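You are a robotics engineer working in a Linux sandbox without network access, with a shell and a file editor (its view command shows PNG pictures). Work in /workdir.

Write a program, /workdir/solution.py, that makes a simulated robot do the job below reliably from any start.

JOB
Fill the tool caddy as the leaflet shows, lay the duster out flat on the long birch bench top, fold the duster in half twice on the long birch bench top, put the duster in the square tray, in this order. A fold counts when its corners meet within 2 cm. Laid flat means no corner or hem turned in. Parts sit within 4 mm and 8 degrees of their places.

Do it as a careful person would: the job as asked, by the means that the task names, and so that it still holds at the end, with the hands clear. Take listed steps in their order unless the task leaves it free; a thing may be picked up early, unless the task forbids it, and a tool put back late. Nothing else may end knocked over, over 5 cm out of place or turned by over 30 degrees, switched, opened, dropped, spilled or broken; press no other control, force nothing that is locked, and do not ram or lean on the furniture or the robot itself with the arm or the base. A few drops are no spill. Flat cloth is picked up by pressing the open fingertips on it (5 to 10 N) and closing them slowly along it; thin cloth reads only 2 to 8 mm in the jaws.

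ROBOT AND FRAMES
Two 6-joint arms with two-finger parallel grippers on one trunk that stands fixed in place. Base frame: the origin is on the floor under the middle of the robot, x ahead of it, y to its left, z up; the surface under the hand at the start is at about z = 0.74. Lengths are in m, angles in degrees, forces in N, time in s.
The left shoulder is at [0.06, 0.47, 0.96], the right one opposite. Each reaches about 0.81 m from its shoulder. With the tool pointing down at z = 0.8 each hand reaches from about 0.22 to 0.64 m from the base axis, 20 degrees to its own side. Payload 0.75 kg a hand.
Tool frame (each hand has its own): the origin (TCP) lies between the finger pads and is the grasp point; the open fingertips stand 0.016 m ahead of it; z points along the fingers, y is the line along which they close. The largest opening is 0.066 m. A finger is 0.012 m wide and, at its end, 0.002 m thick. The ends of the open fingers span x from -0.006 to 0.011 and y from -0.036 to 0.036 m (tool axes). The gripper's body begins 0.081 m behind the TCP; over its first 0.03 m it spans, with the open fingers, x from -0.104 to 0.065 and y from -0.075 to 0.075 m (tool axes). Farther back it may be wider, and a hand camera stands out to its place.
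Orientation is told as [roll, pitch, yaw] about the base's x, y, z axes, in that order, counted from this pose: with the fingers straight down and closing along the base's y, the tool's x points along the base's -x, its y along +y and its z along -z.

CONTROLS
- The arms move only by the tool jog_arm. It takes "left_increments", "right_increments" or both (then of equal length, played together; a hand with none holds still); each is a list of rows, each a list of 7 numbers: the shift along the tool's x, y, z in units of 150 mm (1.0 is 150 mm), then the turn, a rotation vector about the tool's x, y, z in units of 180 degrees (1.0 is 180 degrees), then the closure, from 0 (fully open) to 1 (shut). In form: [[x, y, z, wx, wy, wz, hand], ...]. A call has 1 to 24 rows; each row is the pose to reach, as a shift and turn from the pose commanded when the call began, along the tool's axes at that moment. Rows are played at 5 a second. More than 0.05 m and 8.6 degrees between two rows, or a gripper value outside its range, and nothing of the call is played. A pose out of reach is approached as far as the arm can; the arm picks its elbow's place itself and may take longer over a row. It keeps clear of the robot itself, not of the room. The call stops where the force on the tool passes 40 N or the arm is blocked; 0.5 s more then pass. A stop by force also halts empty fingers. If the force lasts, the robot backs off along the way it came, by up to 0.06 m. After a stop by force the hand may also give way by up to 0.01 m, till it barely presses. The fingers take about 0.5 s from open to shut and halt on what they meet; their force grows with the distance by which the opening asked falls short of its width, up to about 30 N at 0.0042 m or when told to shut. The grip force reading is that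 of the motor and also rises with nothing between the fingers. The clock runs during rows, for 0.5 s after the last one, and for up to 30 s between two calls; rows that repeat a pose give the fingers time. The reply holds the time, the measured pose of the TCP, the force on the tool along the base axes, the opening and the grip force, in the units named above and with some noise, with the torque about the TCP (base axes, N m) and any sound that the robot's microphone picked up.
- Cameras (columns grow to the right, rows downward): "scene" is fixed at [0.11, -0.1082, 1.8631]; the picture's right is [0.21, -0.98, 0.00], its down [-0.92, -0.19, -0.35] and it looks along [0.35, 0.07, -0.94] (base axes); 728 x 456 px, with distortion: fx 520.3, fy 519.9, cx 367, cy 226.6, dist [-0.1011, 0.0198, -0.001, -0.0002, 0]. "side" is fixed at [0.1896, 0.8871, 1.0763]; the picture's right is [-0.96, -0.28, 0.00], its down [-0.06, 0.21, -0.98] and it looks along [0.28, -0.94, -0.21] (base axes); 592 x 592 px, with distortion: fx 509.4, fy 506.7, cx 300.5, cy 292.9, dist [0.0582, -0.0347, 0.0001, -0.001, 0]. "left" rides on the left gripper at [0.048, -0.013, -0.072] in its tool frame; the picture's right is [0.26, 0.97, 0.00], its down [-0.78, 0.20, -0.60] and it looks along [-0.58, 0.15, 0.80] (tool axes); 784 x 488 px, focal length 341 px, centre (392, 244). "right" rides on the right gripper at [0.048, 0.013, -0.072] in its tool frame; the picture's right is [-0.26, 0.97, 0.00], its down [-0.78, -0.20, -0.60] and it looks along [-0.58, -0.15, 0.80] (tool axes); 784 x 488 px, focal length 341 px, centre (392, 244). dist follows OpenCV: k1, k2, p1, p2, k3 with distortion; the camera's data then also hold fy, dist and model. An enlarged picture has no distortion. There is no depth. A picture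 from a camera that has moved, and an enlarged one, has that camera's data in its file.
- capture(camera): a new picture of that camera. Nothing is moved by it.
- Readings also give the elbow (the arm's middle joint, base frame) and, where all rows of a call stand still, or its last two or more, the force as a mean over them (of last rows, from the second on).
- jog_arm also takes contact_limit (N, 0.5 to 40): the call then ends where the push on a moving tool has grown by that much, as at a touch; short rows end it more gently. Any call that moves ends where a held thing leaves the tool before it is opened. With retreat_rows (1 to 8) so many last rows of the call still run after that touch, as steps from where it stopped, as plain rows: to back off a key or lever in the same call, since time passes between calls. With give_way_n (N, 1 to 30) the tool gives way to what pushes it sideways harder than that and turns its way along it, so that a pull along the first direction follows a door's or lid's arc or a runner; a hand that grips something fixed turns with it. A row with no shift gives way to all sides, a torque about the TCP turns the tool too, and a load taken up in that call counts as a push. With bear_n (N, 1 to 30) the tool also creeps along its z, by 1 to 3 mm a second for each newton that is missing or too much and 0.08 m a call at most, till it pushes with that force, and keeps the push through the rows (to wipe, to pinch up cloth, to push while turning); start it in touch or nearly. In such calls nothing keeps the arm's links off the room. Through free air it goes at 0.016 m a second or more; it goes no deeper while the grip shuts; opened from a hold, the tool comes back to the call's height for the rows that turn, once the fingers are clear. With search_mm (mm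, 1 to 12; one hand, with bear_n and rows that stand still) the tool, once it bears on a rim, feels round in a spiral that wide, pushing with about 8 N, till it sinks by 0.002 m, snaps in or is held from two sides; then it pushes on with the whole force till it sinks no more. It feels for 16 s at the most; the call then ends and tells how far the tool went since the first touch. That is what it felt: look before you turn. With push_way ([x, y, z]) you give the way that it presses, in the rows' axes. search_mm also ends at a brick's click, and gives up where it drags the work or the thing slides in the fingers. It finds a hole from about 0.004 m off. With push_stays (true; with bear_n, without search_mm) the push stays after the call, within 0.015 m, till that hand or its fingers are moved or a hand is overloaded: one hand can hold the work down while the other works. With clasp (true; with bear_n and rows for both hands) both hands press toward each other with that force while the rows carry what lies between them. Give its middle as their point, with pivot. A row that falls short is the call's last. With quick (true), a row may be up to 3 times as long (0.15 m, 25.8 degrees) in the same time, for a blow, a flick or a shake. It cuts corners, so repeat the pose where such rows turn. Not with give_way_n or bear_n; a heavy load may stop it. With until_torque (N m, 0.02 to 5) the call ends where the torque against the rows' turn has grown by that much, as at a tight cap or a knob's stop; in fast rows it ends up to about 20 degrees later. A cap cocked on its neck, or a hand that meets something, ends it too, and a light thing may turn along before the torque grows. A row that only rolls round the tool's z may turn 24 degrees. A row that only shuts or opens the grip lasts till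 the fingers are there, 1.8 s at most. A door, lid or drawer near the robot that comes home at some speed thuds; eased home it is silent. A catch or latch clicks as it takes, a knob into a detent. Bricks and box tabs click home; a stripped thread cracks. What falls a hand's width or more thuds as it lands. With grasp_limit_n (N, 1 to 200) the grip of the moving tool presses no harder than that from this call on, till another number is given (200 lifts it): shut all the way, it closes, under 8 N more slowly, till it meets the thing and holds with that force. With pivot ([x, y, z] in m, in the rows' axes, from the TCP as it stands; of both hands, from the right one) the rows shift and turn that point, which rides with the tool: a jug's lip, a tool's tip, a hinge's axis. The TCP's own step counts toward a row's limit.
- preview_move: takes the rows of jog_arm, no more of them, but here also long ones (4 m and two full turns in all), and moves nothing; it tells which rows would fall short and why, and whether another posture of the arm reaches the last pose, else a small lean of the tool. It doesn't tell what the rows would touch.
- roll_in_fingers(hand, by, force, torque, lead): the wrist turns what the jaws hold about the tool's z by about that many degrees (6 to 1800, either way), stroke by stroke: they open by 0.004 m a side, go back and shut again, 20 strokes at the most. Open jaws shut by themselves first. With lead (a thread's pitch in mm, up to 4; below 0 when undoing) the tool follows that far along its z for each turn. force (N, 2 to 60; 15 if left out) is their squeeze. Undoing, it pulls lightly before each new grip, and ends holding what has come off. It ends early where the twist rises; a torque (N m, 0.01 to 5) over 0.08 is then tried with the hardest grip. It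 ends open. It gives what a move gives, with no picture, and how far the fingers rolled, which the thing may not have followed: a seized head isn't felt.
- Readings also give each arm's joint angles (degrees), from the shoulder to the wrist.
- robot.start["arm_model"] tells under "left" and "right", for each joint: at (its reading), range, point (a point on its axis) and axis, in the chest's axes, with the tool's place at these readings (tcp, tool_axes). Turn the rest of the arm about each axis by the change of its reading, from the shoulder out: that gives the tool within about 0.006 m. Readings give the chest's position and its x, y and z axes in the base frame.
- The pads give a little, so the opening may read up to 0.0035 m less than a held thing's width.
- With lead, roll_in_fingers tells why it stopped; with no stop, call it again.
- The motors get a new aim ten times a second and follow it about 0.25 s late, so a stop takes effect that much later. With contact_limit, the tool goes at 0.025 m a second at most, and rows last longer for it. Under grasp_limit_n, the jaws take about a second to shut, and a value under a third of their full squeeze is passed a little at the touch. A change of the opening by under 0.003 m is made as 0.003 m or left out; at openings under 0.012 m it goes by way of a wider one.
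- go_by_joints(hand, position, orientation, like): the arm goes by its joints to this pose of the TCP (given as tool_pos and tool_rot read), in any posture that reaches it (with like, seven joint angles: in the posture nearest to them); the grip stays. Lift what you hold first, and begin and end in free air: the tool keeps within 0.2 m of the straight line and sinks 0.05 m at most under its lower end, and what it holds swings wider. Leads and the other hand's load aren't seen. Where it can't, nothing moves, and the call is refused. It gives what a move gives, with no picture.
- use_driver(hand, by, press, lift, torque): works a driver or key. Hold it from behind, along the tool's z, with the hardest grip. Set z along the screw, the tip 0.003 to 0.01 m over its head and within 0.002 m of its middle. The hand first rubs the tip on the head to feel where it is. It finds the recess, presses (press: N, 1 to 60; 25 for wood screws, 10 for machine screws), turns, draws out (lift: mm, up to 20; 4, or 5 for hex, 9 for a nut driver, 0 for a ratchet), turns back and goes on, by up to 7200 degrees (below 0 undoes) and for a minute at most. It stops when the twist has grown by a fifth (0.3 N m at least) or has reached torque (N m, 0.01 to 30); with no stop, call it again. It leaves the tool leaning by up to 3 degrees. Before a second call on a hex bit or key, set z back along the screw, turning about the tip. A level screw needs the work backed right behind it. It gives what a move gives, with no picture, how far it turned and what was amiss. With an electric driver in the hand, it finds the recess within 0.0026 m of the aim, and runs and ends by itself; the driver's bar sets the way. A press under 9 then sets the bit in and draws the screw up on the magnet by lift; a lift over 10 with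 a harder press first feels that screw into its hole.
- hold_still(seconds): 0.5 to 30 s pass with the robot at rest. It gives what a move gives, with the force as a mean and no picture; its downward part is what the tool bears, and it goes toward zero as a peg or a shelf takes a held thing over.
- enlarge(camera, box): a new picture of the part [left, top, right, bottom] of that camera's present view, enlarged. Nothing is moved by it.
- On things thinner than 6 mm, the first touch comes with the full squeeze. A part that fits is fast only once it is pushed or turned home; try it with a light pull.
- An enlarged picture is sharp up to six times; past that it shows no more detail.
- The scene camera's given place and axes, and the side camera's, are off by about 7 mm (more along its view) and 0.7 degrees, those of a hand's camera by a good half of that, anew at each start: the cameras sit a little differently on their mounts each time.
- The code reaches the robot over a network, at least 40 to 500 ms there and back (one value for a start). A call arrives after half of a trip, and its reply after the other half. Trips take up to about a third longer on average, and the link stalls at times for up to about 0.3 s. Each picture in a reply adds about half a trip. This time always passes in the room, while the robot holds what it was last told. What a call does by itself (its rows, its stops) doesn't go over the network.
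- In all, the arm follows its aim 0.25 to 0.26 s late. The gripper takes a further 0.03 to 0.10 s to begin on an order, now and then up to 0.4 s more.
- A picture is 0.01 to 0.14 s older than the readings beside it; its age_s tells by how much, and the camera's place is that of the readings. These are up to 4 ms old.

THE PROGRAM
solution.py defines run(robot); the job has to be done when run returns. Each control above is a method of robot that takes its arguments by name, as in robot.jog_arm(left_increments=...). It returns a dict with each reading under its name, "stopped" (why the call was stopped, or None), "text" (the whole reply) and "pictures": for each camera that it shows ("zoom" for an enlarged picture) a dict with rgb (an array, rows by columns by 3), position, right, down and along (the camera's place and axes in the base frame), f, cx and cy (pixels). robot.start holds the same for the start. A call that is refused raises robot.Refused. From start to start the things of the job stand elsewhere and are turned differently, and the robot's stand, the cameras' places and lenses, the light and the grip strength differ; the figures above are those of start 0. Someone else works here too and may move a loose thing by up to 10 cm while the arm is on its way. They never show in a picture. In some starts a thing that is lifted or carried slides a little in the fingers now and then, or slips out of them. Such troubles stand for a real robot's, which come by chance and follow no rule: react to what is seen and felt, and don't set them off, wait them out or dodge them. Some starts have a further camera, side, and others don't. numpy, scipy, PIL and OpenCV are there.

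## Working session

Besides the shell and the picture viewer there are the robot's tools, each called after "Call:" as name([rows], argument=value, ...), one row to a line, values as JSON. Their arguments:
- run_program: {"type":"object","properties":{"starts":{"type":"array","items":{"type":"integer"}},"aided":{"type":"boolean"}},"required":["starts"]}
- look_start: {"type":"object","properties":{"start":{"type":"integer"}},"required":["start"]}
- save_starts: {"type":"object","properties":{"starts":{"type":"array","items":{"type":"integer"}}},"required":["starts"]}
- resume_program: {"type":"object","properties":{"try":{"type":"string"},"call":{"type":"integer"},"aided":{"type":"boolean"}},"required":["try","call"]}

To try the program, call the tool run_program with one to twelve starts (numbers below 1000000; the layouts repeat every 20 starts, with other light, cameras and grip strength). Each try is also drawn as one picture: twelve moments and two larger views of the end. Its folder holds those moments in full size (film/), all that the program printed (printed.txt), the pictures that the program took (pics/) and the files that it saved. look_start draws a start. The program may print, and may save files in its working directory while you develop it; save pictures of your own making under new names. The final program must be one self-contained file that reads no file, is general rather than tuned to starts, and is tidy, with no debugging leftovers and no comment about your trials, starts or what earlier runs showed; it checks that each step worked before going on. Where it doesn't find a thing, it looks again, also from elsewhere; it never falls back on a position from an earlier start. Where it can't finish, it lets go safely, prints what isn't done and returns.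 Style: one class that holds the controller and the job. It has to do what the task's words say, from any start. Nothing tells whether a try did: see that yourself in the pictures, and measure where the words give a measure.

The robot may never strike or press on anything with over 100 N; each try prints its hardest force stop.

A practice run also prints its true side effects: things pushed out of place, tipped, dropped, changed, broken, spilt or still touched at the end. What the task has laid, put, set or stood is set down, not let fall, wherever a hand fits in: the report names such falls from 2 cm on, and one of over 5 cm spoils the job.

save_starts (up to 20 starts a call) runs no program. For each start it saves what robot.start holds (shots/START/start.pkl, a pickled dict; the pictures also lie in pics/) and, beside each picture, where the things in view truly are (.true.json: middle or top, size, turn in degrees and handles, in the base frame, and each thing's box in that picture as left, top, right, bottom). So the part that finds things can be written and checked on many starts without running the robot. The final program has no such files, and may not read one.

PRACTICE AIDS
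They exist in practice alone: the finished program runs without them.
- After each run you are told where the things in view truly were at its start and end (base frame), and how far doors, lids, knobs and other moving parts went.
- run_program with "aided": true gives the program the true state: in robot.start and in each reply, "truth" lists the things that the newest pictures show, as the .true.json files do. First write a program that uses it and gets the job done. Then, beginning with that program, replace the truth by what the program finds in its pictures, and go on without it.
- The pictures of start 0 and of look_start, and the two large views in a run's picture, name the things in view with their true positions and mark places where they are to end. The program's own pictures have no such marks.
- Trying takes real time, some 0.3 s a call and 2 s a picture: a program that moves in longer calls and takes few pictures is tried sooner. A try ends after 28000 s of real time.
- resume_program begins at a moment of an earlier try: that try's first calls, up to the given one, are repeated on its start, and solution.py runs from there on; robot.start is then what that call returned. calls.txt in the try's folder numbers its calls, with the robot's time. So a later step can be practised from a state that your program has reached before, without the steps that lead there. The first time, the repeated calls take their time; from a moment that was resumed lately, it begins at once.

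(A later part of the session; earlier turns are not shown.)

```bash
cd /workdir && cat parts/00_head.py parts/10_motion.py parts/20_camera.py
```

```text
"""Fill the tool caddy, then flatten the duster, fold it twice and put it in the tray.

Lengths are in metres, angles in radians unless a name says otherwise, and poses are
4 x 4 matrices in the base frame.
"""
from collections import namedtuple
from itertools import permutations, product
from types import SimpleNamespace as Record

import cv2
import numpy as np
from scipy import ndimage
from scipy.optimize import least_squares
from scipy.spatial.transform import Rotation

# The robot.
HANDS = ("left", "right")
SIDE = {"left": -1.0, "right": 1.0}
DEGREE = np.pi / 180
UP = np.array([0.0, 0.0, 1.0])
FINGERS_DOWN = np.diag([-1.0, 1.0, -1.0])
FLANGE = np.array([[0.0, 0.0, 1.0], [0.0, 1.0, 0.0], [-1.0, 0.0, 0.0]])
JOINT_LOW = DEGREE * np.array([-165, -95, 34, -100, 20, -168])
JOINT_HIGH = DEGREE * np.array([165, 64, 165, 100, 120, 168])
JOINT_PLAY = DEGREE * np.array([[-0.3, -0.75, -0.4, -0.14, -0.14, -0.14],
                                [0.3, 0.5, 0.3, 0.14, 0.14, 0.14]])
JOINT_GIVE = 0.42 * DEGREE
PARKED = DEGREE * np.array([80, -20, 115, 0, 85, 0])
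STAND = (0.2, 0.85)
REACH = 0.768
FULL_OPENING = 0.066
FINGERTIP = 0.016
HAND_CAMERA = np.array([0.048, 0.0, -0.072])

# The bench and the things on it.
BENCH = 0.74
BOARD = np.array([0.30, 0.25, 0.009])
CADDY = np.array([0.092, 0.172, 0.034])
BOARD_TOP = BENCH + BOARD[2]
CADDY_TOP = BOARD_TOP + CADDY[2]
TRAY = np.array([0.23, 0.23, 0.025])
WOOD = np.array([0.28, -0.42])
GREY = np.array([-0.03, 0.05])
# The caddy's holes as the leaflet shows them from above, and the coloured rings round them.
HOLES = {
    "red tube": (0.023, -0.056), "blue tube": (0.023, 0.0), "black tube": (0.023, 0.056),
    "yellow tube": (-0.023, 0.056), "dropper": (-0.023, 0.0), "punch": (-0.023, -0.056),
}
RINGS = {
    "red tube": (0.01685, (0.90, 0.46)), "blue tube": (0.01685, (-0.96, 1.13)),
    "black tube": (0.01685, (-0.27, 0.46)), "yellow tube": (0.01685, (-0.07, -0.77)),
    "punch": (0.01285, (-1.04, 0.31)),
}
# The parts, in the leaflet's order. Each is a profile of (height, half width, material up to there).
PARTS = {colour + " tube": [(0, 0.012, colour), (0.001, 0.013, colour), (0.032, 0.013, colour),
                            (0.049, 0.013, "white"), (0.067, 0.0133, colour), (0.068, 0.0124, colour),
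                            (0.068, 0, colour)] for colour in ("red", "blue", "black", "yellow")}
PARTS["dropper"] = [(0, 0.0105, "cream"), (0.0015, 0.012, "cream"), (0.0505, 0.012, "cream"),
                    (0.052, 0.0105, "cream"), (0.052, 0.0075, "cream"), (0.0615, 0.0075, "white"),
                    (0.066, 0.0032, "white"), (0.08, 0.0016, "white"), (0.08, 0, "white")]
PARTS["punch"] = [(0, 0.0078, "teal"), (0.0012, 0.009, "teal"), (0.0505, 0.009, "teal"),
                  (0.0595, 0.004, "teal"), (0.0595, 0.002, "teal"), (0.084, 0.002, "steel"),
                  (0.084, 0, "steel")]
# Materials: their tint, how pale it may look, and the range of their brightness (see shades).
MATERIALS = {
    "red": (1.15, 0.05, 0.4, 3.8, 5.2), "blue": (-0.68, 0.72, 0.5, 4.0, 5.3),
    "yellow": (0.22, -1.22, 0.55, 4.0, 5.3), "teal": (-0.82, -0.03, 0.5, 4.0, 5.1),
    "black": (0.02, 0.01, 0, 3.0, 4.2), "white": (0.02, -0.04, 0, 5.15, 6.0),
    "cream": (0.09, -0.34, 0.85, 4.6, 5.5), "steel": (0.01, -0.04, 0, 4.2, 5.1),
}
HOLE_DEPTH = 0.024
GRIP_HEIGHT = 0.05
DUSTER = 0.30
MOST_LAYS = 30
LEEWAYS = (0.0, 0.001, 0.002, 0.003, 0.005, 0.008)  # For judging the folds, from round to round.
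STEPS = ["fill the caddy", "lay the duster flat", "fold it once", "fold it again", "put it in the tray"]
CORNERS = np.array([(-1, 1, 0), (-1, -1, 0), (1, -1, 0), (1, 1, 0)])

# A place to pinch cloth: the opening, the degrees that the pleat may be off, how sure it is to be a
# corner, the slope by which the fingertip on that side is to stand lower than the other, the way
# toward the fingertip that is to stand still while the jaws close, and the berth to give the tray.
Grip = namedtuple("Grip", "point width leeway trust dip still berth",
                  defaults=(0.0, np.zeros(3), np.zeros(3), 0.004))


def turn(vector):
    """The rotation matrix of a rotation vector."""
    return cv2.Rodrigues(np.array(vector, float))[0]


def turn_of(axes):
    """The rotation vector of a rotation matrix."""
    return Rotation.from_matrix(axes).as_rotvec()


def frame(position=(0, 0, 0), axes=np.eye(3)):
    pose = np.eye(4)
    pose[:3, :3], pose[:3, 3] = axes, position
    return pose


def nudge(six):
    """The pose made of a shift and a rotation vector."""
    return frame(six[:3], turn(six[3:]))


def difference(start, end):
    """The shift and rotation vector from one pose to another, in the axes of the first."""
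    step = np.linalg.inv(start) @ end
    return np.r_[step[:3, 3], turn_of(step[:3, :3])]


def carry(pose, points):
    return np.asarray(points) @ pose[:3, :3].T + pose[:3, 3]


def shifted(pose, shift):
    return frame(pose[:3, 3] + shift, pose[:3, :3])


def at_height(point, height):
    return np.array([point[0], point[1], height])


def pointing(yaw=0.0, lean=0.0, roll=0.0):
    """Tool axes with the fingers down, leaning toward the heading yaw."""
    return turn([0, 0, yaw]) @ turn([0, -lean, 0]) @ turn([roll, 0, 0]) @ FINGERS_DOWN


def length(vectors):
    return np.linalg.norm(vectors, axis=-1)


def unit(vectors):
    return vectors / np.maximum(length(vectors), 1e-12)[..., None]


def heading(vector):
    return np.arctan2(vector[1], vector[0])


def wrapped(angle):
    return (angle + np.pi) % (2 * np.pi) - np.pi


def spin(angle):
    return frame(axes=turn(angle * UP))


def circle(count):
    angles = np.arange(count) * 2 * np.pi / count
    return np.c_[np.cos(angles), np.sin(angles), np.zeros(count)]


def shades(rgb, blur=0.7):
    """Per pixel: log red over green, log blue over green, and log brightness."""
    logs = np.log(cv2.GaussianBlur(rgb.astype(np.float32), (0, 0), blur) + 10)
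    red, green, blue = cv2.split(logs)
    return cv2.merge([red - green, blue - green, (red + green + blue) / 3])


def likeness(colours, materials):
    """From 0 to 1, how well shades fit rows of the table of materials."""
    materials = np.asarray(materials)
    tint, bright = materials[..., :2], colours[..., 2]
    share = np.clip((colours[..., :2] * tint).sum(-1) / (tint ** 2).sum(-1), materials[..., 2], 1.15)
    hue = length(colours[..., :2] - share[..., None] * tint) / (0.11 + 0.08 * length(tint))
    light = (bright - np.clip(bright, materials[..., 3], materials[..., 4])) / 0.25
    return np.nan_to_num(np.exp(-(hue ** 2 + light ** 2) / 2))


def project(view, points, pose=None):
    """The pixels of points in a view, whose camera may be given another pose."""
    pose = view.pose if pose is None else pose
    local = (np.asarray(points) - pose[:3, 3]) @ pose[:3, :3]
    plane = local[..., :2] / np.maximum(local[..., 2:], 1e-3)
    if view.bend is not None:
        square = np.minimum((plane ** 2).sum(-1, keepdims=True), 2.0)
        plane = plane * (1 + view.bend[0] * square + view.bend[1] * square ** 2)
    return plane * view.focal + view.centre


def sample(image, pixels):
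    """The image's values at pixels, NaN outside it."""
    count = pixels.size // 2
    grid = np.resize(pixels.astype(np.float32), (count // 1000 + 1, 1000, 2))
    values = cv2.remap(image, grid, None, cv2.INTER_LINEAR, borderValue=(np.nan,) * 4)
    return values.reshape(-1, *image.shape[2:])[:count].reshape(pixels.shape[:-1] + image.shape[2:])


def ground(low, high, height, cell):
    """A grid of points on a level plane; rows go along x and columns along y."""
    x, y = np.meshgrid(np.arange(low[0], high[0], cell), np.arange(low[1], high[1], cell),
                       indexing="ij")
    return np.dstack([x, y, np.full_like(x, height)])


def annulus(inner, outer, cell):
    """A filter kernel that averages between two radii."""
    reach = int(0.026 / cell)
    radius = np.hypot(*np.mgrid[-reach:reach + 1, -reach:reach + 1]) * cell
    kernel = ((radius >= inner) & (radius <= outer)).astype(np.float32)
    return kernel / kernel.sum()


def mesh(profile):
    """The facets of a part, and each facet's four borders, which run anticlockwise round it."""
    rims = [(0, 0, profile[0][2])]
    for height, radius, material in profile:
        pieces = 1 + int((height - rims[-1][0]) / 0.007)
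        rims += [(*rim, material) for rim in np.linspace(rims[-1][:2], (height, radius), pieces + 1)[1:]]
    spokes = circle(24)
    square = np.minimum(1 / np.abs(spokes).max(1, keepdims=True), 1.34)
    corners = np.array([spokes * radius * (square if material == "cream" and radius > 0.01 else 1)
                        + height * UP for height, radius, material in rims])
    onward = np.roll(corners, -1, 1)
    starts = np.array([corners[:-1], onward[:-1], onward[1:], corners[1:]]).reshape(4, -1, 3)
    index = np.arange(starts.shape[1]).reshape(-1, 24)
    beyond = np.array([np.r_[index[:1], index[:-1]], np.roll(index, -1, 1),
                       np.r_[index[1:], index[-1:]], np.roll(index, 1, 1)]).ravel()
    middles, normals = starts.mean(0), np.cross(starts[2] - starts[0], starts[3] - starts[1])
    own = np.tile(index.ravel(), 4)
    materials = np.repeat([MATERIALS[material] for *_, material in rims[1:]], 24, 0)
    return Record(height=profile[-1][0], radius=profile[1][1], middles=middles, normals=normals,
                  own=own, beyond=beyond, materials=materials[own],
                  differ=(materials[own] != materials[beyond]).any(1),
                  convex=((middles[beyond] - middles[own]) * normals[own]).sum(1) < 1e-12,
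                  ends=np.stack([starts, np.roll(starts, -1, 0)], 2).reshape(-1, 2, 3))

class Job:
    """The arms' controller and the job. A step that cannot be done raises RuntimeError."""

    def __init__(self, robot):
        self.robot = robot
        self.state = robot.start
        self.links = {hand: self.measure_links(hand) for hand in HANDS}
        self.offsets = {hand: np.zeros(6) for hand in HANDS}
        self.lead = {hand: np.zeros(6) for hand in HANDS}
        self.closure = {hand: 0.0 for hand in HANDS}
        self.mounts = {camera: np.zeros(6) for camera in HANDS + ("scene",)}
        self.casts = {camera: np.zeros(3, np.float32) for camera in self.mounts}
        self.scene = None
        self.scene = self.view("scene", robot.start["pictures"]["scene"])
        self.sightings = []
        self.caddy = self.board = self.tray = self.origin = None
        self.parts, self.undone = {}, list(STEPS)
        self.pleats, self.released, self.misses = {}, [], 0
        self.chance = np.random.default_rng(1)
        self.shapes = {name: mesh(profile) for name, profile in PARTS.items()}

    # ---- Kinematics ----

    def measure_links(self, hand):
        model = self.robot.start["arm_model"][hand]
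        shoulder, elbow, wrist = np.array(model["point"])[[1, 3, 5]]
        upper = elbow - shoulder
        outward = upper @ turn([0, 0, SIDE[hand] * model["at"][0] * DEGREE])[:, 0]
        return Record(shoulder=shoulder + self.state["chest position"], upper=length(upper),
                      crook=np.arctan2(outward, upper[2]) - model["at"][1] * DEGREE,
                      fore=length(wrist - elbow), hand=length(model["tcp"] - wrist))

    def forward(self, hand, joints):
        """The tool's pose at six joint angles."""
        links, side = self.links[hand], SIDE[hand]
        waist = turn([0, 0, side * joints[0]])
        fore = waist @ turn([0, joints[1] + joints[2] - np.pi / 2, 0])
        axes = (fore @ turn([side * joints[3], 0, 0]) @ turn([0, joints[4], 0])
                @ turn([side * joints[5], 0, 0]) @ FLANGE)
        upper = waist @ turn([0, joints[1] + links.crook, 0]) @ UP
        return frame(links.shoulder + links.upper * upper + links.fore * fore[:, 0]
                     + links.hand * axes[:, 2], axes)

    def inverse(self, hand, pose):
        """The joint angles for a tool pose; out of reach, the arm is stretched toward it."""
        links, side = self.links[hand], SIDE[hand]
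        wrist = pose[:3, 3] - links.hand * pose[:3, 2] - links.shoulder
        cosine = (wrist @ wrist - links.upper ** 2 - links.fore ** 2) / (2 * links.upper * links.fore)
        bend = np.arccos(np.clip(cosine, -1, 1))
        raised = np.arctan2(length(wrist[:2]), wrist[2]) - np.arctan2(
            links.fore * np.sin(bend), links.upper + links.fore * np.cos(bend))
        fore = turn([0, 0, heading(wrist)]) @ turn([0, raised + bend - np.pi / 2, 0])
        rest = fore.T @ pose[:3, :3] @ FLANGE.T
        return np.array([side * heading(wrist), raised - links.crook, bend + links.crook,
                         side * np.arctan2(rest[1, 0], -rest[2, 0]),
                         np.arccos(np.clip(rest[0, 0], -1, 1)),
                         side * np.arctan2(rest[0, 1], rest[0, 2])])

    def slack(self, hand, *poses):
        """How far the joints stay from their limits at these poses; negative if out of reach."""
        joints = np.array([self.inverse(hand, pose) for pose in poses])
        return min((joints - JOINT_LOW).min(), (JOINT_HIGH - joints).min())

    def read_joints(self, hand):
        angles = Rotation.from_euler("xyz", self.state[hand + "_tool_rot"], degrees=True)
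        return self.inverse(hand, frame(self.state[hand + "_tool_pos"],
                                        angles.as_matrix() @ FINGERS_DOWN))

    def joints(self, hand):
        return self.read_joints(hand) + self.offsets[hand]

    def pose(self, hand):
        """Where the tool truly is, as far as the calibration tells."""
        return self.forward(hand, self.joints(hand))

    def opening(self, hand):
        return self.state[hand + "_gripper_width"]

    # ---- Motion ----

    def call(self, control, **arguments):
        reply = getattr(self.robot, control)(**arguments)
        if "left_tool_pos" in reply:
            self.state = reply
        return reply

    def play(self, courses, closures=None, **options):
        """Play rows of joint angles for one or both hands; tells why they were stopped, if so.

        Friction leaves each joint behind its command, so the command is kept ahead by that play.
        """
        courses = {hand: np.c_[course, np.broadcast_to((closures or self.closure)[hand], len(course))]
                   for hand, course in courses.items()}
        while all(map(len, courses.values())):
            rows, aims = {}, {}
            for hand, course in self.subdivide(courses).items():
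                last, lead, wanted = self.joints(hand), self.lead[hand], self.lead[hand]
                start = self.forward(hand, last + lead - self.offsets[hand])
                rows[hand + "_increments"], courses[hand] = [], course[24:]
                for joints, grip in zip(course[:24, :6], course[:24, 6]):
                    wanted = np.clip(wanted + 3 * (joints - last), np.minimum(wanted, JOINT_PLAY[0]),
                                     np.maximum(wanted, JOINT_PLAY[1]))
< truncated lines 332-516 >
...iew

    def camera_pose(self, view):
        mount = nudge(self.mounts[view.camera])
        if view.camera in HANDS:
            tool = self.forward(view.camera, view.joints + self.offsets[view.camera])
            return tool @ view.on_tool @ mount
        given = (self.scene or view).given
        return given @ mount @ np.linalg.inv(given) @ view.given

    def look(self, hand):
        return self.view(hand, self.call("capture", camera=hand)["pictures"][hand])

    def look_down(self, low, high):
        """An enlarged scene picture of the bench between two corners."""
        corners = [(x, y, z) for x in (low[0], high[0]) for y in (low[1], high[1])
                   for z in (BENCH, BENCH + 0.09)]
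        size = self.scene.rgb.shape[1::-1]
        pixels = np.clip(project(self.scene, corners, self.camera_pose(self.scene)), 0, size)
        box = np.r_[pixels.min(0), pixels.max(0)].astype(int).tolist()
        return self.view("scene", self.call("enlarge", camera="scene", box=box)["pictures"]["zoom"])

    def search_caddy(self, view, low, high, yaws, leeway):
        """Seek the pattern of rings and dark holes on the level of the caddy's top.

        Tells how well it matches, the caddy's pose, and where each ring was seen.
        """
        cell = 0.0015
        grid = ground(low, high, CADDY_TOP, cell)
        plan = sample(view.shades, project(view, grid))
        plan = np.where(np.isnan(plan), np.float32([*WOOD, 5.0]), plan)
        dark = cv2.filter2D(plan[..., 2], -1, annulus(0.020, 0.024, cell) - annulus(0, 0.009, cell))
        marks = {name: 0.15 * np.clip(dark, 0, 0.8) for name in HOLES}
        for name, (radius, tint) in RINGS.items():
            tinted = plan[..., :2] @ np.float32(np.array(tint) / np.dot(tint, tint))
            ridge = annulus(radius - 0.0015, radius + 0.0015, cell)
            sides = (annulus(radius + 0.004, radius + 0.007, cell), annulus(0, radius - 0.004, cell))
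            marks[name] = marks[name] + np.minimum(*[cv2.filter2D(tinted, -1, ridge - side)
                                                     for side in sides]).clip(0, 0.3)
        width = 2 * round(leeway / cell) + 1
        spread = {name: cv2.dilate(mark, np.ones((width, width))) + 0.1 * mark
                  for name, mark in marks.items()}
        best = (-1.0, None)
        for yaw in yaws:
            steps = {name: np.round(turn([0, 0, yaw])[:2, :2] @ hole / cell).astype(int)
                     for name, hole in HOLES.items()}
            total = sum(np.roll(spread[name], -step, (0, 1)) for name, step in steps.items())
            if total.max() > best[0]:
                middle = np.unravel_index(total.argmax(), total.shape)
                best = (total.max(), frame(grid[middle], turn([0, 0, yaw])))
        seen = {}
        for name in RINGS:
            near = length(grid - self.hole(name, best[1])) < 1.5 * leeway + 0.002
            if near.any() and marks[name][near].max() > 0.15:
                seen[name] = grid[near][marks[name][near].argmax()]
        return best[0], best[1], seen

    def hole(self, name, caddy=None):
        return carry(self.caddy if caddy is None else caddy, (*HOLES[name], 0))

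    def fit_rings(self, view, rough=None, doubt=(0.03, 0.1)):
        """Where the caddy's rings say that the camera is; None if too little of them shows."""
        spokes = np.tile(circle(36), (len(RINGS), 1)) @ self.caddy[:3, :3].T
        points = np.concatenate([self.hole(name) + radius * spokes[:36]
                                 for name, (radius, _) in RINGS.items()])
        tints = np.repeat([tint for _, tint in RINGS.values()], 36, 0)
        rows = np.arange(len(points))
        change = np.zeros(6)
        if rough:
            middles = np.array([self.hole(name) for name in rough])
            pixels = project(view, list(rough.values()))
            change = least_squares(lambda six: np.r_[
                (project(view, middles, view.pose @ nudge(six)) - pixels).ravel(),
                six[:3] / 0.008, six[3:] / 0.05], change, loss="soft_l1", f_scale=2).x
        for span in (0.005, 0.004, 0.003, 0.003):
            pose = view.pose @ nudge(change)
            radii = np.r_[np.linspace(-span, span, 25), span + 0.0005, span + 0.001]
            pixels = project(view, points[:, None] + radii[:, None] * spokes[:, None], pose)
            colours = sample(view.shades, pixels)[..., :2]
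            wood = colours[:, 24:].mean(1)
            colours = np.nan_to_num(colours[:, :25] - wood[:, None])
            share = (colours * tints[:, None]).sum(-1) / (tints ** 2).sum(-1)[:, None]
            peak = share.max(1)
            ridge = np.clip(share - 0.5 * peak[:, None], 0, None)
            stray = length(colours[rows, share.argmax(1)] - peak[:, None] * tints)
            good = ((peak > 0.25) & (stray < 0.35 * peak + 0.05) & (ridge[:, 0] + ridge[:, -1] == 0)
                    & (length(wood - WOOD) < 0.33) & (length(np.ptp(pixels, axis=1)) > 3))
            if good.sum() < (24 if doubt[0] > 0.01 else 9):
                return None
            found = (ridge[good, :, None] * pixels[good, :25]).sum(1) / ridge[good].sum(1)[:, None]
            along = (project(view, points + 0.001 * np.cross(UP, spokes), pose)
                     - project(view, points, pose))[good]
            across = unit(along[:, ::-1] * [-1, 1])
            fit = least_squares(lambda six: np.r_[
                ((project(view, points[good], view.pose @ nudge(six)) - found) * across).sum(1),
                0.3 * six / np.repeat(doubt, 3)], change, loss="soft_l1", f_scale=0.3)
            change = fit.x
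        if np.median(np.abs(fit.fun)) > 0.6:
            return None
        return Record(view=view, rings=good.reshape(len(RINGS), -1).sum(1),
                      pose=np.linalg.inv(self.caddy) @ view.pose @ nudge(change),
                      spread=0.09 * np.linalg.inv(fit.jac.T @ fit.jac))

    def adjust(self):
        """Fit joint offsets, camera mounts and the caddy's place to all sightings of its rings."""
        play = np.diag(np.repeat([0.0007, 0.002], 3) ** 2)
        weights = [np.linalg.cholesky(np.linalg.inv(
            seen.spread + play * (1 if seen.view.camera in HANDS else 0.01))).T
            for seen in self.sightings]
        doubt = np.r_[np.tile(DEGREE * np.array([1.2, 1.2, 1.2, 3, 3, 3]), 2),
                      np.tile(np.repeat([0.003, 0.005], 3), 2),
                      [0.006, 0.006, 0.01, 0.01, 0.01, 0.01], [1, 1, 1]]

        def misses(values):
            self.offsets = dict(zip(HANDS, values[:12].reshape(2, 6)))
            self.mounts = dict(zip(HANDS + ("scene",), values[12:30].reshape(3, 6)))
            self.caddy = frame(at_height(values[30:], CADDY_TOP), turn(values[32] * UP))
            return np.concatenate([values / doubt] + [
                weight @ difference(self.caddy @ seen.pose, self.camera_pose(seen.view))
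                for seen, weight in zip(self.sightings, weights)])

        values = np.concatenate([*self.offsets.values(), *self.mounts.values(),
                                 self.caddy[:2, 3], [heading(self.caddy[:, 0])]])
        fit = least_squares(misses, values, loss="soft_l1", f_scale=2, x_scale=np.minimum(doubt, 0.02),
                            ftol=1e-4)
        return misses(fit.x)[len(doubt):].reshape(-1, 6)

    def find_caddy(self):
        """Find the caddy in the scene camera's picture, and tell what was seen of its rings."""
        low, high = (0.2, -0.6), (0.72, 0.6)
        for _ in range(3):
            view = self.look_down(low, high)
            _, caddy, _ = self.search_caddy(view, low, high, np.arange(0, 360, 4) * DEGREE, 0.002)
            near = caddy[:2, 3] - 0.12, caddy[:2, 3] + 0.12
            view = self.look_down(*near)
            _, self.caddy, rough = self.search_caddy(
                view, *near, heading(caddy[:, 0]) + np.arange(-6, 7) * DEGREE, 0.002)
            seen = self.fit_rings(view, rough)
            if seen and (seen.rings > 8).sum() >= 3:
                return seen
        raise RuntimeError("the caddy was not found")

    def follow_caddy(self):
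        """Look whether the caddy still stands where it did, and find it anew if not; tells if it had moved."""
        before, seated = self.caddy, list(filter(self.seated, PARTS))
        seen = self.fit_rings(self.look_down(before[:2, 3] - 0.12, before[:2, 3] + 0.12), doubt=(0.02, 0.02))
        if not seen or (seen.rings > 8).sum() < 3:
            seen = self.find_caddy()
        caddy, eye = seen.view.pose @ np.linalg.inv(seen.pose), seen.view.pose[:3, 3]
        sight = caddy[:3, 3] - eye
        caddy = frame(eye + sight * (CADDY_TOP - eye[2]) / sight[2], turn(heading(caddy[:, 0]) * UP))
        moved = max(length(self.hole(name, caddy) - self.hole(name, before)) for name in HOLES)
        self.say('caddy', round(moved * 1000, 1), seen.rings)
        self.caddy = caddy if moved > 0.003 else before
        if moved > 0.003:
            self.parts.update({name: self.seat(name) for name in seated})
            self.find_board()
        return moved > 0.003

    def balance(self, view):
        """Take the colour cast out of a camera's pictures, going by the grey board."""
        points = carry(self.board, ground(-0.45 * BOARD, 0.45 * BOARD, 0, 0.005))
        colours = sample(view.shades, project(view, points)).reshape(-1, 3)
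        grey = colours[(length(colours[:, :2] - GREY) < 0.2) & (colours[:, 2] > 4.5), :2]
        if len(grey) > 100:
            self.casts[view.camera][:2] += np.median(grey, 0) - GREY

    def find_rectangle(self, view, low, high, size, height, yaws):
        """The pose of a grey or bluish rectangle on the wooden bench; None if there is none."""
        cell = 0.0025
        grid = ground(low, high, height, cell)
        colours = sample(view.shades, project(view, grid))
        bluish = colours[..., 1] - colours[..., 0]
        bluish = np.nan_to_num(np.clip((bluish - np.nanpercentile(bluish, 35) - 0.25) / 0.1, -1, 1))
        offsets = np.moveaxis(np.mgrid[-85:86, -85:86], 0, -1) * cell
        best = (0.9, None)
        for yaw in yaws:
            out = (np.abs(offsets @ turn(yaw * UP)[:2, :2]) - size[:2] / 2).max(-1)
            inner, outer = (out < 0) & (out > -0.012), (out > 0) & (out < 0.012)
            scores = cv2.filter2D(bluish, -1, np.float32(inner / inner.sum() - outer / outer.sum()),
                                  borderType=cv2.BORDER_CONSTANT)
            if scores.max() > best[0]:
                best = (scores.max(), frame(grid.reshape(-1, 3)[scores.argmax()], turn(yaw * UP)))
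        return best[1]

    def find_board(self):
        low, high = self.caddy[:2, 3] - 0.33, self.caddy[:2, 3] + (0.2, 0.33)
        for _ in range(3):
            view = self.look_down(low, high)
            self.board = self.find_rectangle(view, low, high, BOARD - 0.01, BOARD_TOP,
                                             heading(self.caddy[:, 0]) + np.arange(-12, 13) * DEGREE)
            if self.board is not None:
                return self.balance(view)
        raise RuntimeError("the caddy's board was not found")

    def find_tray(self):
        low, high = (0.15, -0.85), (0.75, self.board[1, 3] - 0.15)
        self.park(*HANDS)
        for _ in range(3):
            tray = self.find_rectangle(self.look_down(low, high), low, high, TRAY, BENCH + 0.02,
                                       np.arange(-45, 45, 1.5) * DEGREE)
            if tray is not None:
                self.tray = tray
            if self.tray is not None:  # The duster may hide a tray that was seen before.
                return self.choose_ground()
        raise RuntimeError("the tray was not found")

    def viewpoint(self, hand, target, axes, distance):
        """The tool pose with these axes from which its camera sees a target above the fingers."""
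        sight = unit(np.array([-0.27, -0.12 * SIDE[hand], 0.95]))
        return frame(target - axes @ (distance * sight + HAND_CAMERA), axes)

    def calibration_poses(self, hand, count):
        """Poses that see the caddy steeply from within reach and differ as much as they can."""
        middle = self.caddy[:3, 3]
        poses = [self.viewpoint(hand, middle, pointing(*DEGREE * np.array(angles)), distance)
                 for *angles, distance in product(SIDE[hand] * np.arange(-40, 121, 20),
                                                  range(-9, 45, 6), (-18, 0, 18), (0.21, 0.25, 0.3))]
        poses = [pose for pose in poses if pose[2, 3] > 0.895 and self.slack(hand, pose) > 0.03
                 and carry(pose, (-0.12, 0, -0.11))[0] < middle[0] + 0.16]
        slants = np.arccos([unit(carry(pose, HAND_CAMERA) - middle)[2] for pose in poses])
        poses = [pose for pose, slant in zip(poses, slants)
                 if slant < max(40 * DEGREE, slants.min() + 14 * DEGREE)]
        joints = np.array([self.inverse(hand, pose) for pose in poses]) * [2, 2, 1, 2, 2, 0.7]
        chosen = [length(joints - joints.mean(0)).argmin()]
        while len(chosen) < min(count, len(poses)):
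            chosen.append(length(joints[:, None] - joints[chosen]).min(1).argmax())
        chosen[1:7] = sorted(chosen[1:7], key=lambda index: joints[index, 5])
        return [poses[index] for index in chosen]

    def calibrate(self, hand):
        """Learn the arm's joint offsets and its camera's mount by looking at the caddy."""
        count = 0
        for pose in self.calibration_poses(hand, 16):
            self.move({hand: self.route(hand, pose, 0.9)})
            view = self.look(hand)
            seen = self.fit_rings(view) if count > 2 else None
            if not seen:
                middle = self.caddy[:2, 3]
                yaws = heading(self.caddy[:, 0]) + np.arange(-12, 13, 2) * DEGREE
                *_, rough = self.search_caddy(view, middle - 0.16, middle + 0.16, yaws, 0.005)
                seen = self.fit_rings(view, rough) if len(rough) >= 3 else None
            if seen and (seen.rings > 8).sum() >= 3:
                self.sightings.append(seen)
                self.adjust()
                count += 1
                if count == 1:
                    self.balance(view)
            if count == 7:
                break
        if count < 3:
            raise RuntimeError(f"the {hand} hand's camera did not see the caddy")

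    def prepare(self):
        """Calibrate arms and cameras on the caddy, once more if it was moved meanwhile."""
        for left in (2, 1, 0):
            self.park(*HANDS)
            self.sightings = [self.find_caddy()]
            self.adjust()
            self.find_board()
            try:
                for hand in HANDS:
                    self.calibrate(hand)
                    self.park(hand)
            except RuntimeError:
                if not left:
                    raise
                continue
            if not self.follow_caddy():
                break
        self.find_board()
        self.find_tray()
```

```bash
cd /workdir && sed -n 100,273p parts/10_motion.py; sed -n 1,25p parts/20_camera.py
```

```text
                rows[hand + "_increments"], courses[hand] = [], course[24:]
                for joints, grip in zip(course[:24, :6], course[:24, 6]):
                    wanted = np.clip(wanted + 3 * (joints - last), np.minimum(wanted, JOINT_PLAY[0]),
                                     np.maximum(wanted, JOINT_PLAY[1]))
                    lead = lead + np.clip(wanted - lead, -0.7 * DEGREE, 0.7 * DEGREE)
                    step = difference(start, self.forward(hand, joints + lead - self.offsets[hand]))
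                    rows[hand + "_increments"].append(
                        np.r_[step[:3] / 0.15, step[3:] / np.pi, grip].tolist())
                    last, aims[hand] = joints, (joints + lead, float(grip))
            stopped = self.call("jog_arm", **rows, **options)["stopped"]
            for hand, (aim, grip) in aims.items():
                self.lead[hand] = np.clip(aim - self.joints(hand), *JOINT_PLAY) * (not stopped)
                self.lead[hand][1:3] = self.strain(hand)
                self.closure[hand] = grip
            if stopped:
                return stopped
        return None

    def subdivide(self, courses):
        """Put rows in between wherever a course would step farther than a row may."""
        courses = {hand: np.vstack([np.r_[self.joints(hand), course[0, 6]], course])
                   for hand, course in courses.items()}
        count = len(next(iter(courses.values())))
        pieces = [max(self.rows_needed(hand, np.linspace(*course[row:row + 2, :6], 3), 0.036, 6.4)
                      for hand, course in courses.items()) for row in range(count - 1)]
        times = [row + piece / many for row, many in enumerate(pieces) for piece in range(1, many + 1)]
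        return {hand: np.array([np.interp(times, range(count), column) for column in course.T]).T
                for hand, course in courses.items()}

    def strain(self, hand):
        """How far the shoulder's and elbow's commands lead the joints, judged by the force."""
        links, joints = self.links[hand], self.joints(hand)
        waist = turn([0, 0, SIDE[hand] * joints[0]])
        elbow = links.shoulder + links.upper * waist @ turn([0, joints[1] + links.crook, 0]) @ UP
        levers = carry(self.pose(hand), -links.hand * UP) - [links.shoulder, elbow]
        return -JOINT_GIVE * np.cross(levers, self.state[hand + "_wrist_force"]) @ waist[:, 1]

    def eased(self, hand, pose, pivot=0.0, margin=-0.04):
        """The pose, tilted outward about a point of the tool's axis until it is within reach."""
        point = carry(pose, pivot * UP)
        outward = unit(at_height(point - self.links[hand].shoulder, 0))
        best = (-np.inf, pose)
        for tilt in range(80):
            axes = turn(np.cross(outward, UP) * tilt * DEGREE) @ pose[:3, :3]
            tilted = frame(point - pivot * axes[:, 2], axes)
            slack = self.slack(hand, tilted)
            if slack > best[0]:
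                best = (slack, tilted)
            if slack > margin:
                break
        if self.inverse(hand, best[1])[2] < JOINT_LOW[2] - 0.08:
            return self.eased(hand, shifted(pose, -0.01 * outward), pivot, margin)
        return best[1]

    def between(self, hand, start, end, fractions):
        """Joint rows along a straight line, turning the way that the wrist can follow."""
        change = self.inverse(hand, end) - self.inverse(hand, start)
        spin = SIDE[hand] * (change[0] - change[5]) * UP
        tilt = turn_of(turn(-spin) @ end[:3, :3] @ start[:3, :3].T)
        margin = min(-0.04, self.slack(hand, start, end) - 0.01)
        poses = [frame(start[:3, 3] + part * (end[:3, 3] - start[:3, 3]),
                       turn(part * spin) @ turn(part * tilt) @ start[:3, :3]) for part in fractions]
        return [self.inverse(hand, self.eased(hand, pose, margin=margin)) for pose in poses]

    def rows_needed(self, hand, course, stride, degrees=5.5):
        poses = [self.forward(hand, joints) for joints in course]
        steps = np.array([difference(a, b) for a, b in zip(poses, poses[1:])])
        size = max(length(steps[:, :3]).max() / stride, length(steps[:, 3:]).max() / DEGREE / degrees)
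        return max(1, int(np.ceil(size * len(steps) - 0.01)))

    def move(self, paths, stride=0.031, **options):
        """Take hands through their waypoints together, in straight lines."""
        paths = {hand: [self.pose(hand)] + list(np.reshape(path, (-1, 4, 4)))
                 for hand, path in paths.items()}
        courses = {hand: [] for hand in paths}
        legs = len(next(iter(paths.values()))) - 1
        for leg in range(legs):
            ends = {hand: path[leg:leg + 2] for hand, path in paths.items()}
            count = max(self.rows_needed(hand, self.between(hand, *pair, np.linspace(0, 1, 7)), stride)
                        for hand, pair in ends.items())
            fractions = np.arange(1, count + 1) / count
            if leg == 0 and count > 2:
                fractions = np.r_[0.35 / count, fractions]
            if leg == legs - 1 and count > 1:
                fractions = np.r_[fractions[:-1], 1 - 0.3 / count, 1, 1]
            for hand, pair in ends.items():
                courses[hand] += self.between(hand, *pair, fractions)
        return self.play(courses, **options)

    def settle(self, goals, tolerance=0.003, tries=3):
        """Correct small misses until the hands rest at their goals; tells the miss that is left."""
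        for left in range(tries, -1, -1):
            misses = {hand: difference(goal, self.pose(hand)) for hand, goal in goals.items()}
            misses = {hand: np.hypot(length(miss[:3]), 0.05 * length(miss[3:]))
                      for hand, miss in misses.items()}
            off = {hand: goals[hand] for hand in goals if misses[hand] > tolerance}
            if not off or not left:
                return max(misses.values())
            self.move(off)

    def trim(self, hand, spot, target, tolerance=0.001, tries=5):
        """Swing the wrist, which has the least play, until a spot of the tool is over a target."""
        for _ in range(tries):
            pose = self.pose(hand)
            miss = at_height(target - carry(pose, spot), 0)
            if length(miss) < tolerance:
                return
            wrist = carry(pose, -self.links[hand].hand * UP)
            lever = carry(pose, spot) - wrist
            swing = turn(0.7 * np.cross(UP, miss) / lever[2])
            self.move({hand: frame(wrist + swing @ (pose[:3, 3] - wrist), swing @ pose[:3, :3])})

    def creep(self, hand, spot, shift):
        """Shift a spot of the tool a little; sideways by swinging the wrist, which has least play."""
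        pose = self.pose(hand)
        point = carry(pose, spot)
        lever = point - carry(pose, -self.links[hand].hand * UP)
        swing = turn(np.cross(UP, shift) / min(lever[2], -0.15))
        axes = swing @ pose[:3, :3]
        step = difference(pose, frame(point + shift - axes @ spot, axes))
        count = 1 + int(length(shift) / 0.003)
        return self.call("jog_arm", **{hand + "_increments": [
            [*map(float, np.r_[step[:3] / 0.15, step[3:] / np.pi] * row / count), self.closure[hand]]
            for row in range(1, count + 1)]})["stopped"]

    def lower(self, hand, spot, target, tolerance, gate=0.0):
        """Lower a spot of the tool to a target in small steps; tells how far above it that ended.

        The spot is kept over the target, and passes the height `gate` only once it is well so.
        It ends early where the arm no longer follows, which means a light touch.
        """
        lag, waits = 0.0, 0
        miss = target - carry(self.pose(hand), spot)
        for _ in range(36):
            height, aside = -miss[2], at_height(miss, 0)
            if height < 0.0015 or lag > (0.004 if self.strain(hand)[0] > 1.6 * DEGREE else 0.012):
                break
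            down = min(np.clip(0.5 * abs(height - gate), 0.003, 0.012), height + 0.001)
            if height < gate - 0.003:
                aside *= length(aside) > 0.002
            elif height < gate + 0.006 and length(aside) > tolerance and waits < 5:
                down, waits = 0.0005, waits + 1
            if self.creep(hand, spot, 0.7 * aside - down * UP):
                break
            miss = target - carry(self.pose(hand), spot)
            lag = max(0.0, lag + down - (height + miss[2])) * (self.strain(hand)[0] > 0.4 * DEGREE)
        self.lead[hand][1:3] = self.strain(hand)
        return -miss[2]

    def set_opening(self, hands, width, rows=2, **options):
        for_all = np.full(rows, 1 - width / FULL_OPENING)
        return self.play({hand: [self.joints(hand)] * rows for hand in hands},
                         {hand: for_all for hand in hands}, **options)

    def route(self, hand, goal, height):
        """Waypoints up to a safe height, across and down."""
        here = self.pose(hand)
        return [self.eased(hand, shifted(pose, UP * max(0, height - pose[2, 3])))
                for pose in (here, goal)] + [goal]

    def travel(self, goals, height=0.93, tolerance=0.004):
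        """Bring hands to their goals over the top of everything on the bench."""
        stopped = self.move({hand: self.route(hand, goal, height) for hand, goal in goals.items()})
        if not stopped:
            self.settle(goals, tolerance)
        return stopped

    def park(self, *hands):
        """Take hands back over the robot's own stand, out of the scene camera's way."""
        goals = {hand: self.forward(hand, PARKED) for hand in hands}
        goals = {hand: goal for hand, goal in goals.items()
                 if length(goal[:3, 3] - self.pose(hand)[:3, 3]) > 0.03}
        if goals:
            self.travel(goals, 0.97, 0.03)
    # ---- Cameras and calibration ----

    def view(self, camera, picture):
        """A picture together with the calibrated pose of its camera."""
        left, _, right = np.linalg.svd(np.c_[picture["right"], picture["down"], picture["along"]])
        view = Record(camera=camera, rgb=picture["rgb"], shades=shades(picture["rgb"]) - self.casts[camera],
                      blurred={},
                      given=frame(picture["position"], left @ right), bend=picture.get("dist"),
                      focal=np.array([picture["f"], picture.get("fy", picture["f"])]),
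                      centre=np.array([picture["cx"], picture["cy"]]),
                      joints=self.read_joints(camera) if camera in HANDS else None)
        if camera in HANDS:
            view.on_tool = np.linalg.inv(self.forward(camera, view.joints)) @ view.given
        view.pose = self.camera_pose(view)
        return view

    def camera_pose(self, view):
        mount = nudge(self.mounts[view.camera])
        if view.camera in HANDS:
            tool = self.forward(view.camera, view.joints + self.offsets[view.camera])
            return tool @ view.on_tool @ mount
        given = (self.scene or view).given
        return given @ mount @ np.linalg.inv(given) @ view.given

    def look(self, hand):
```

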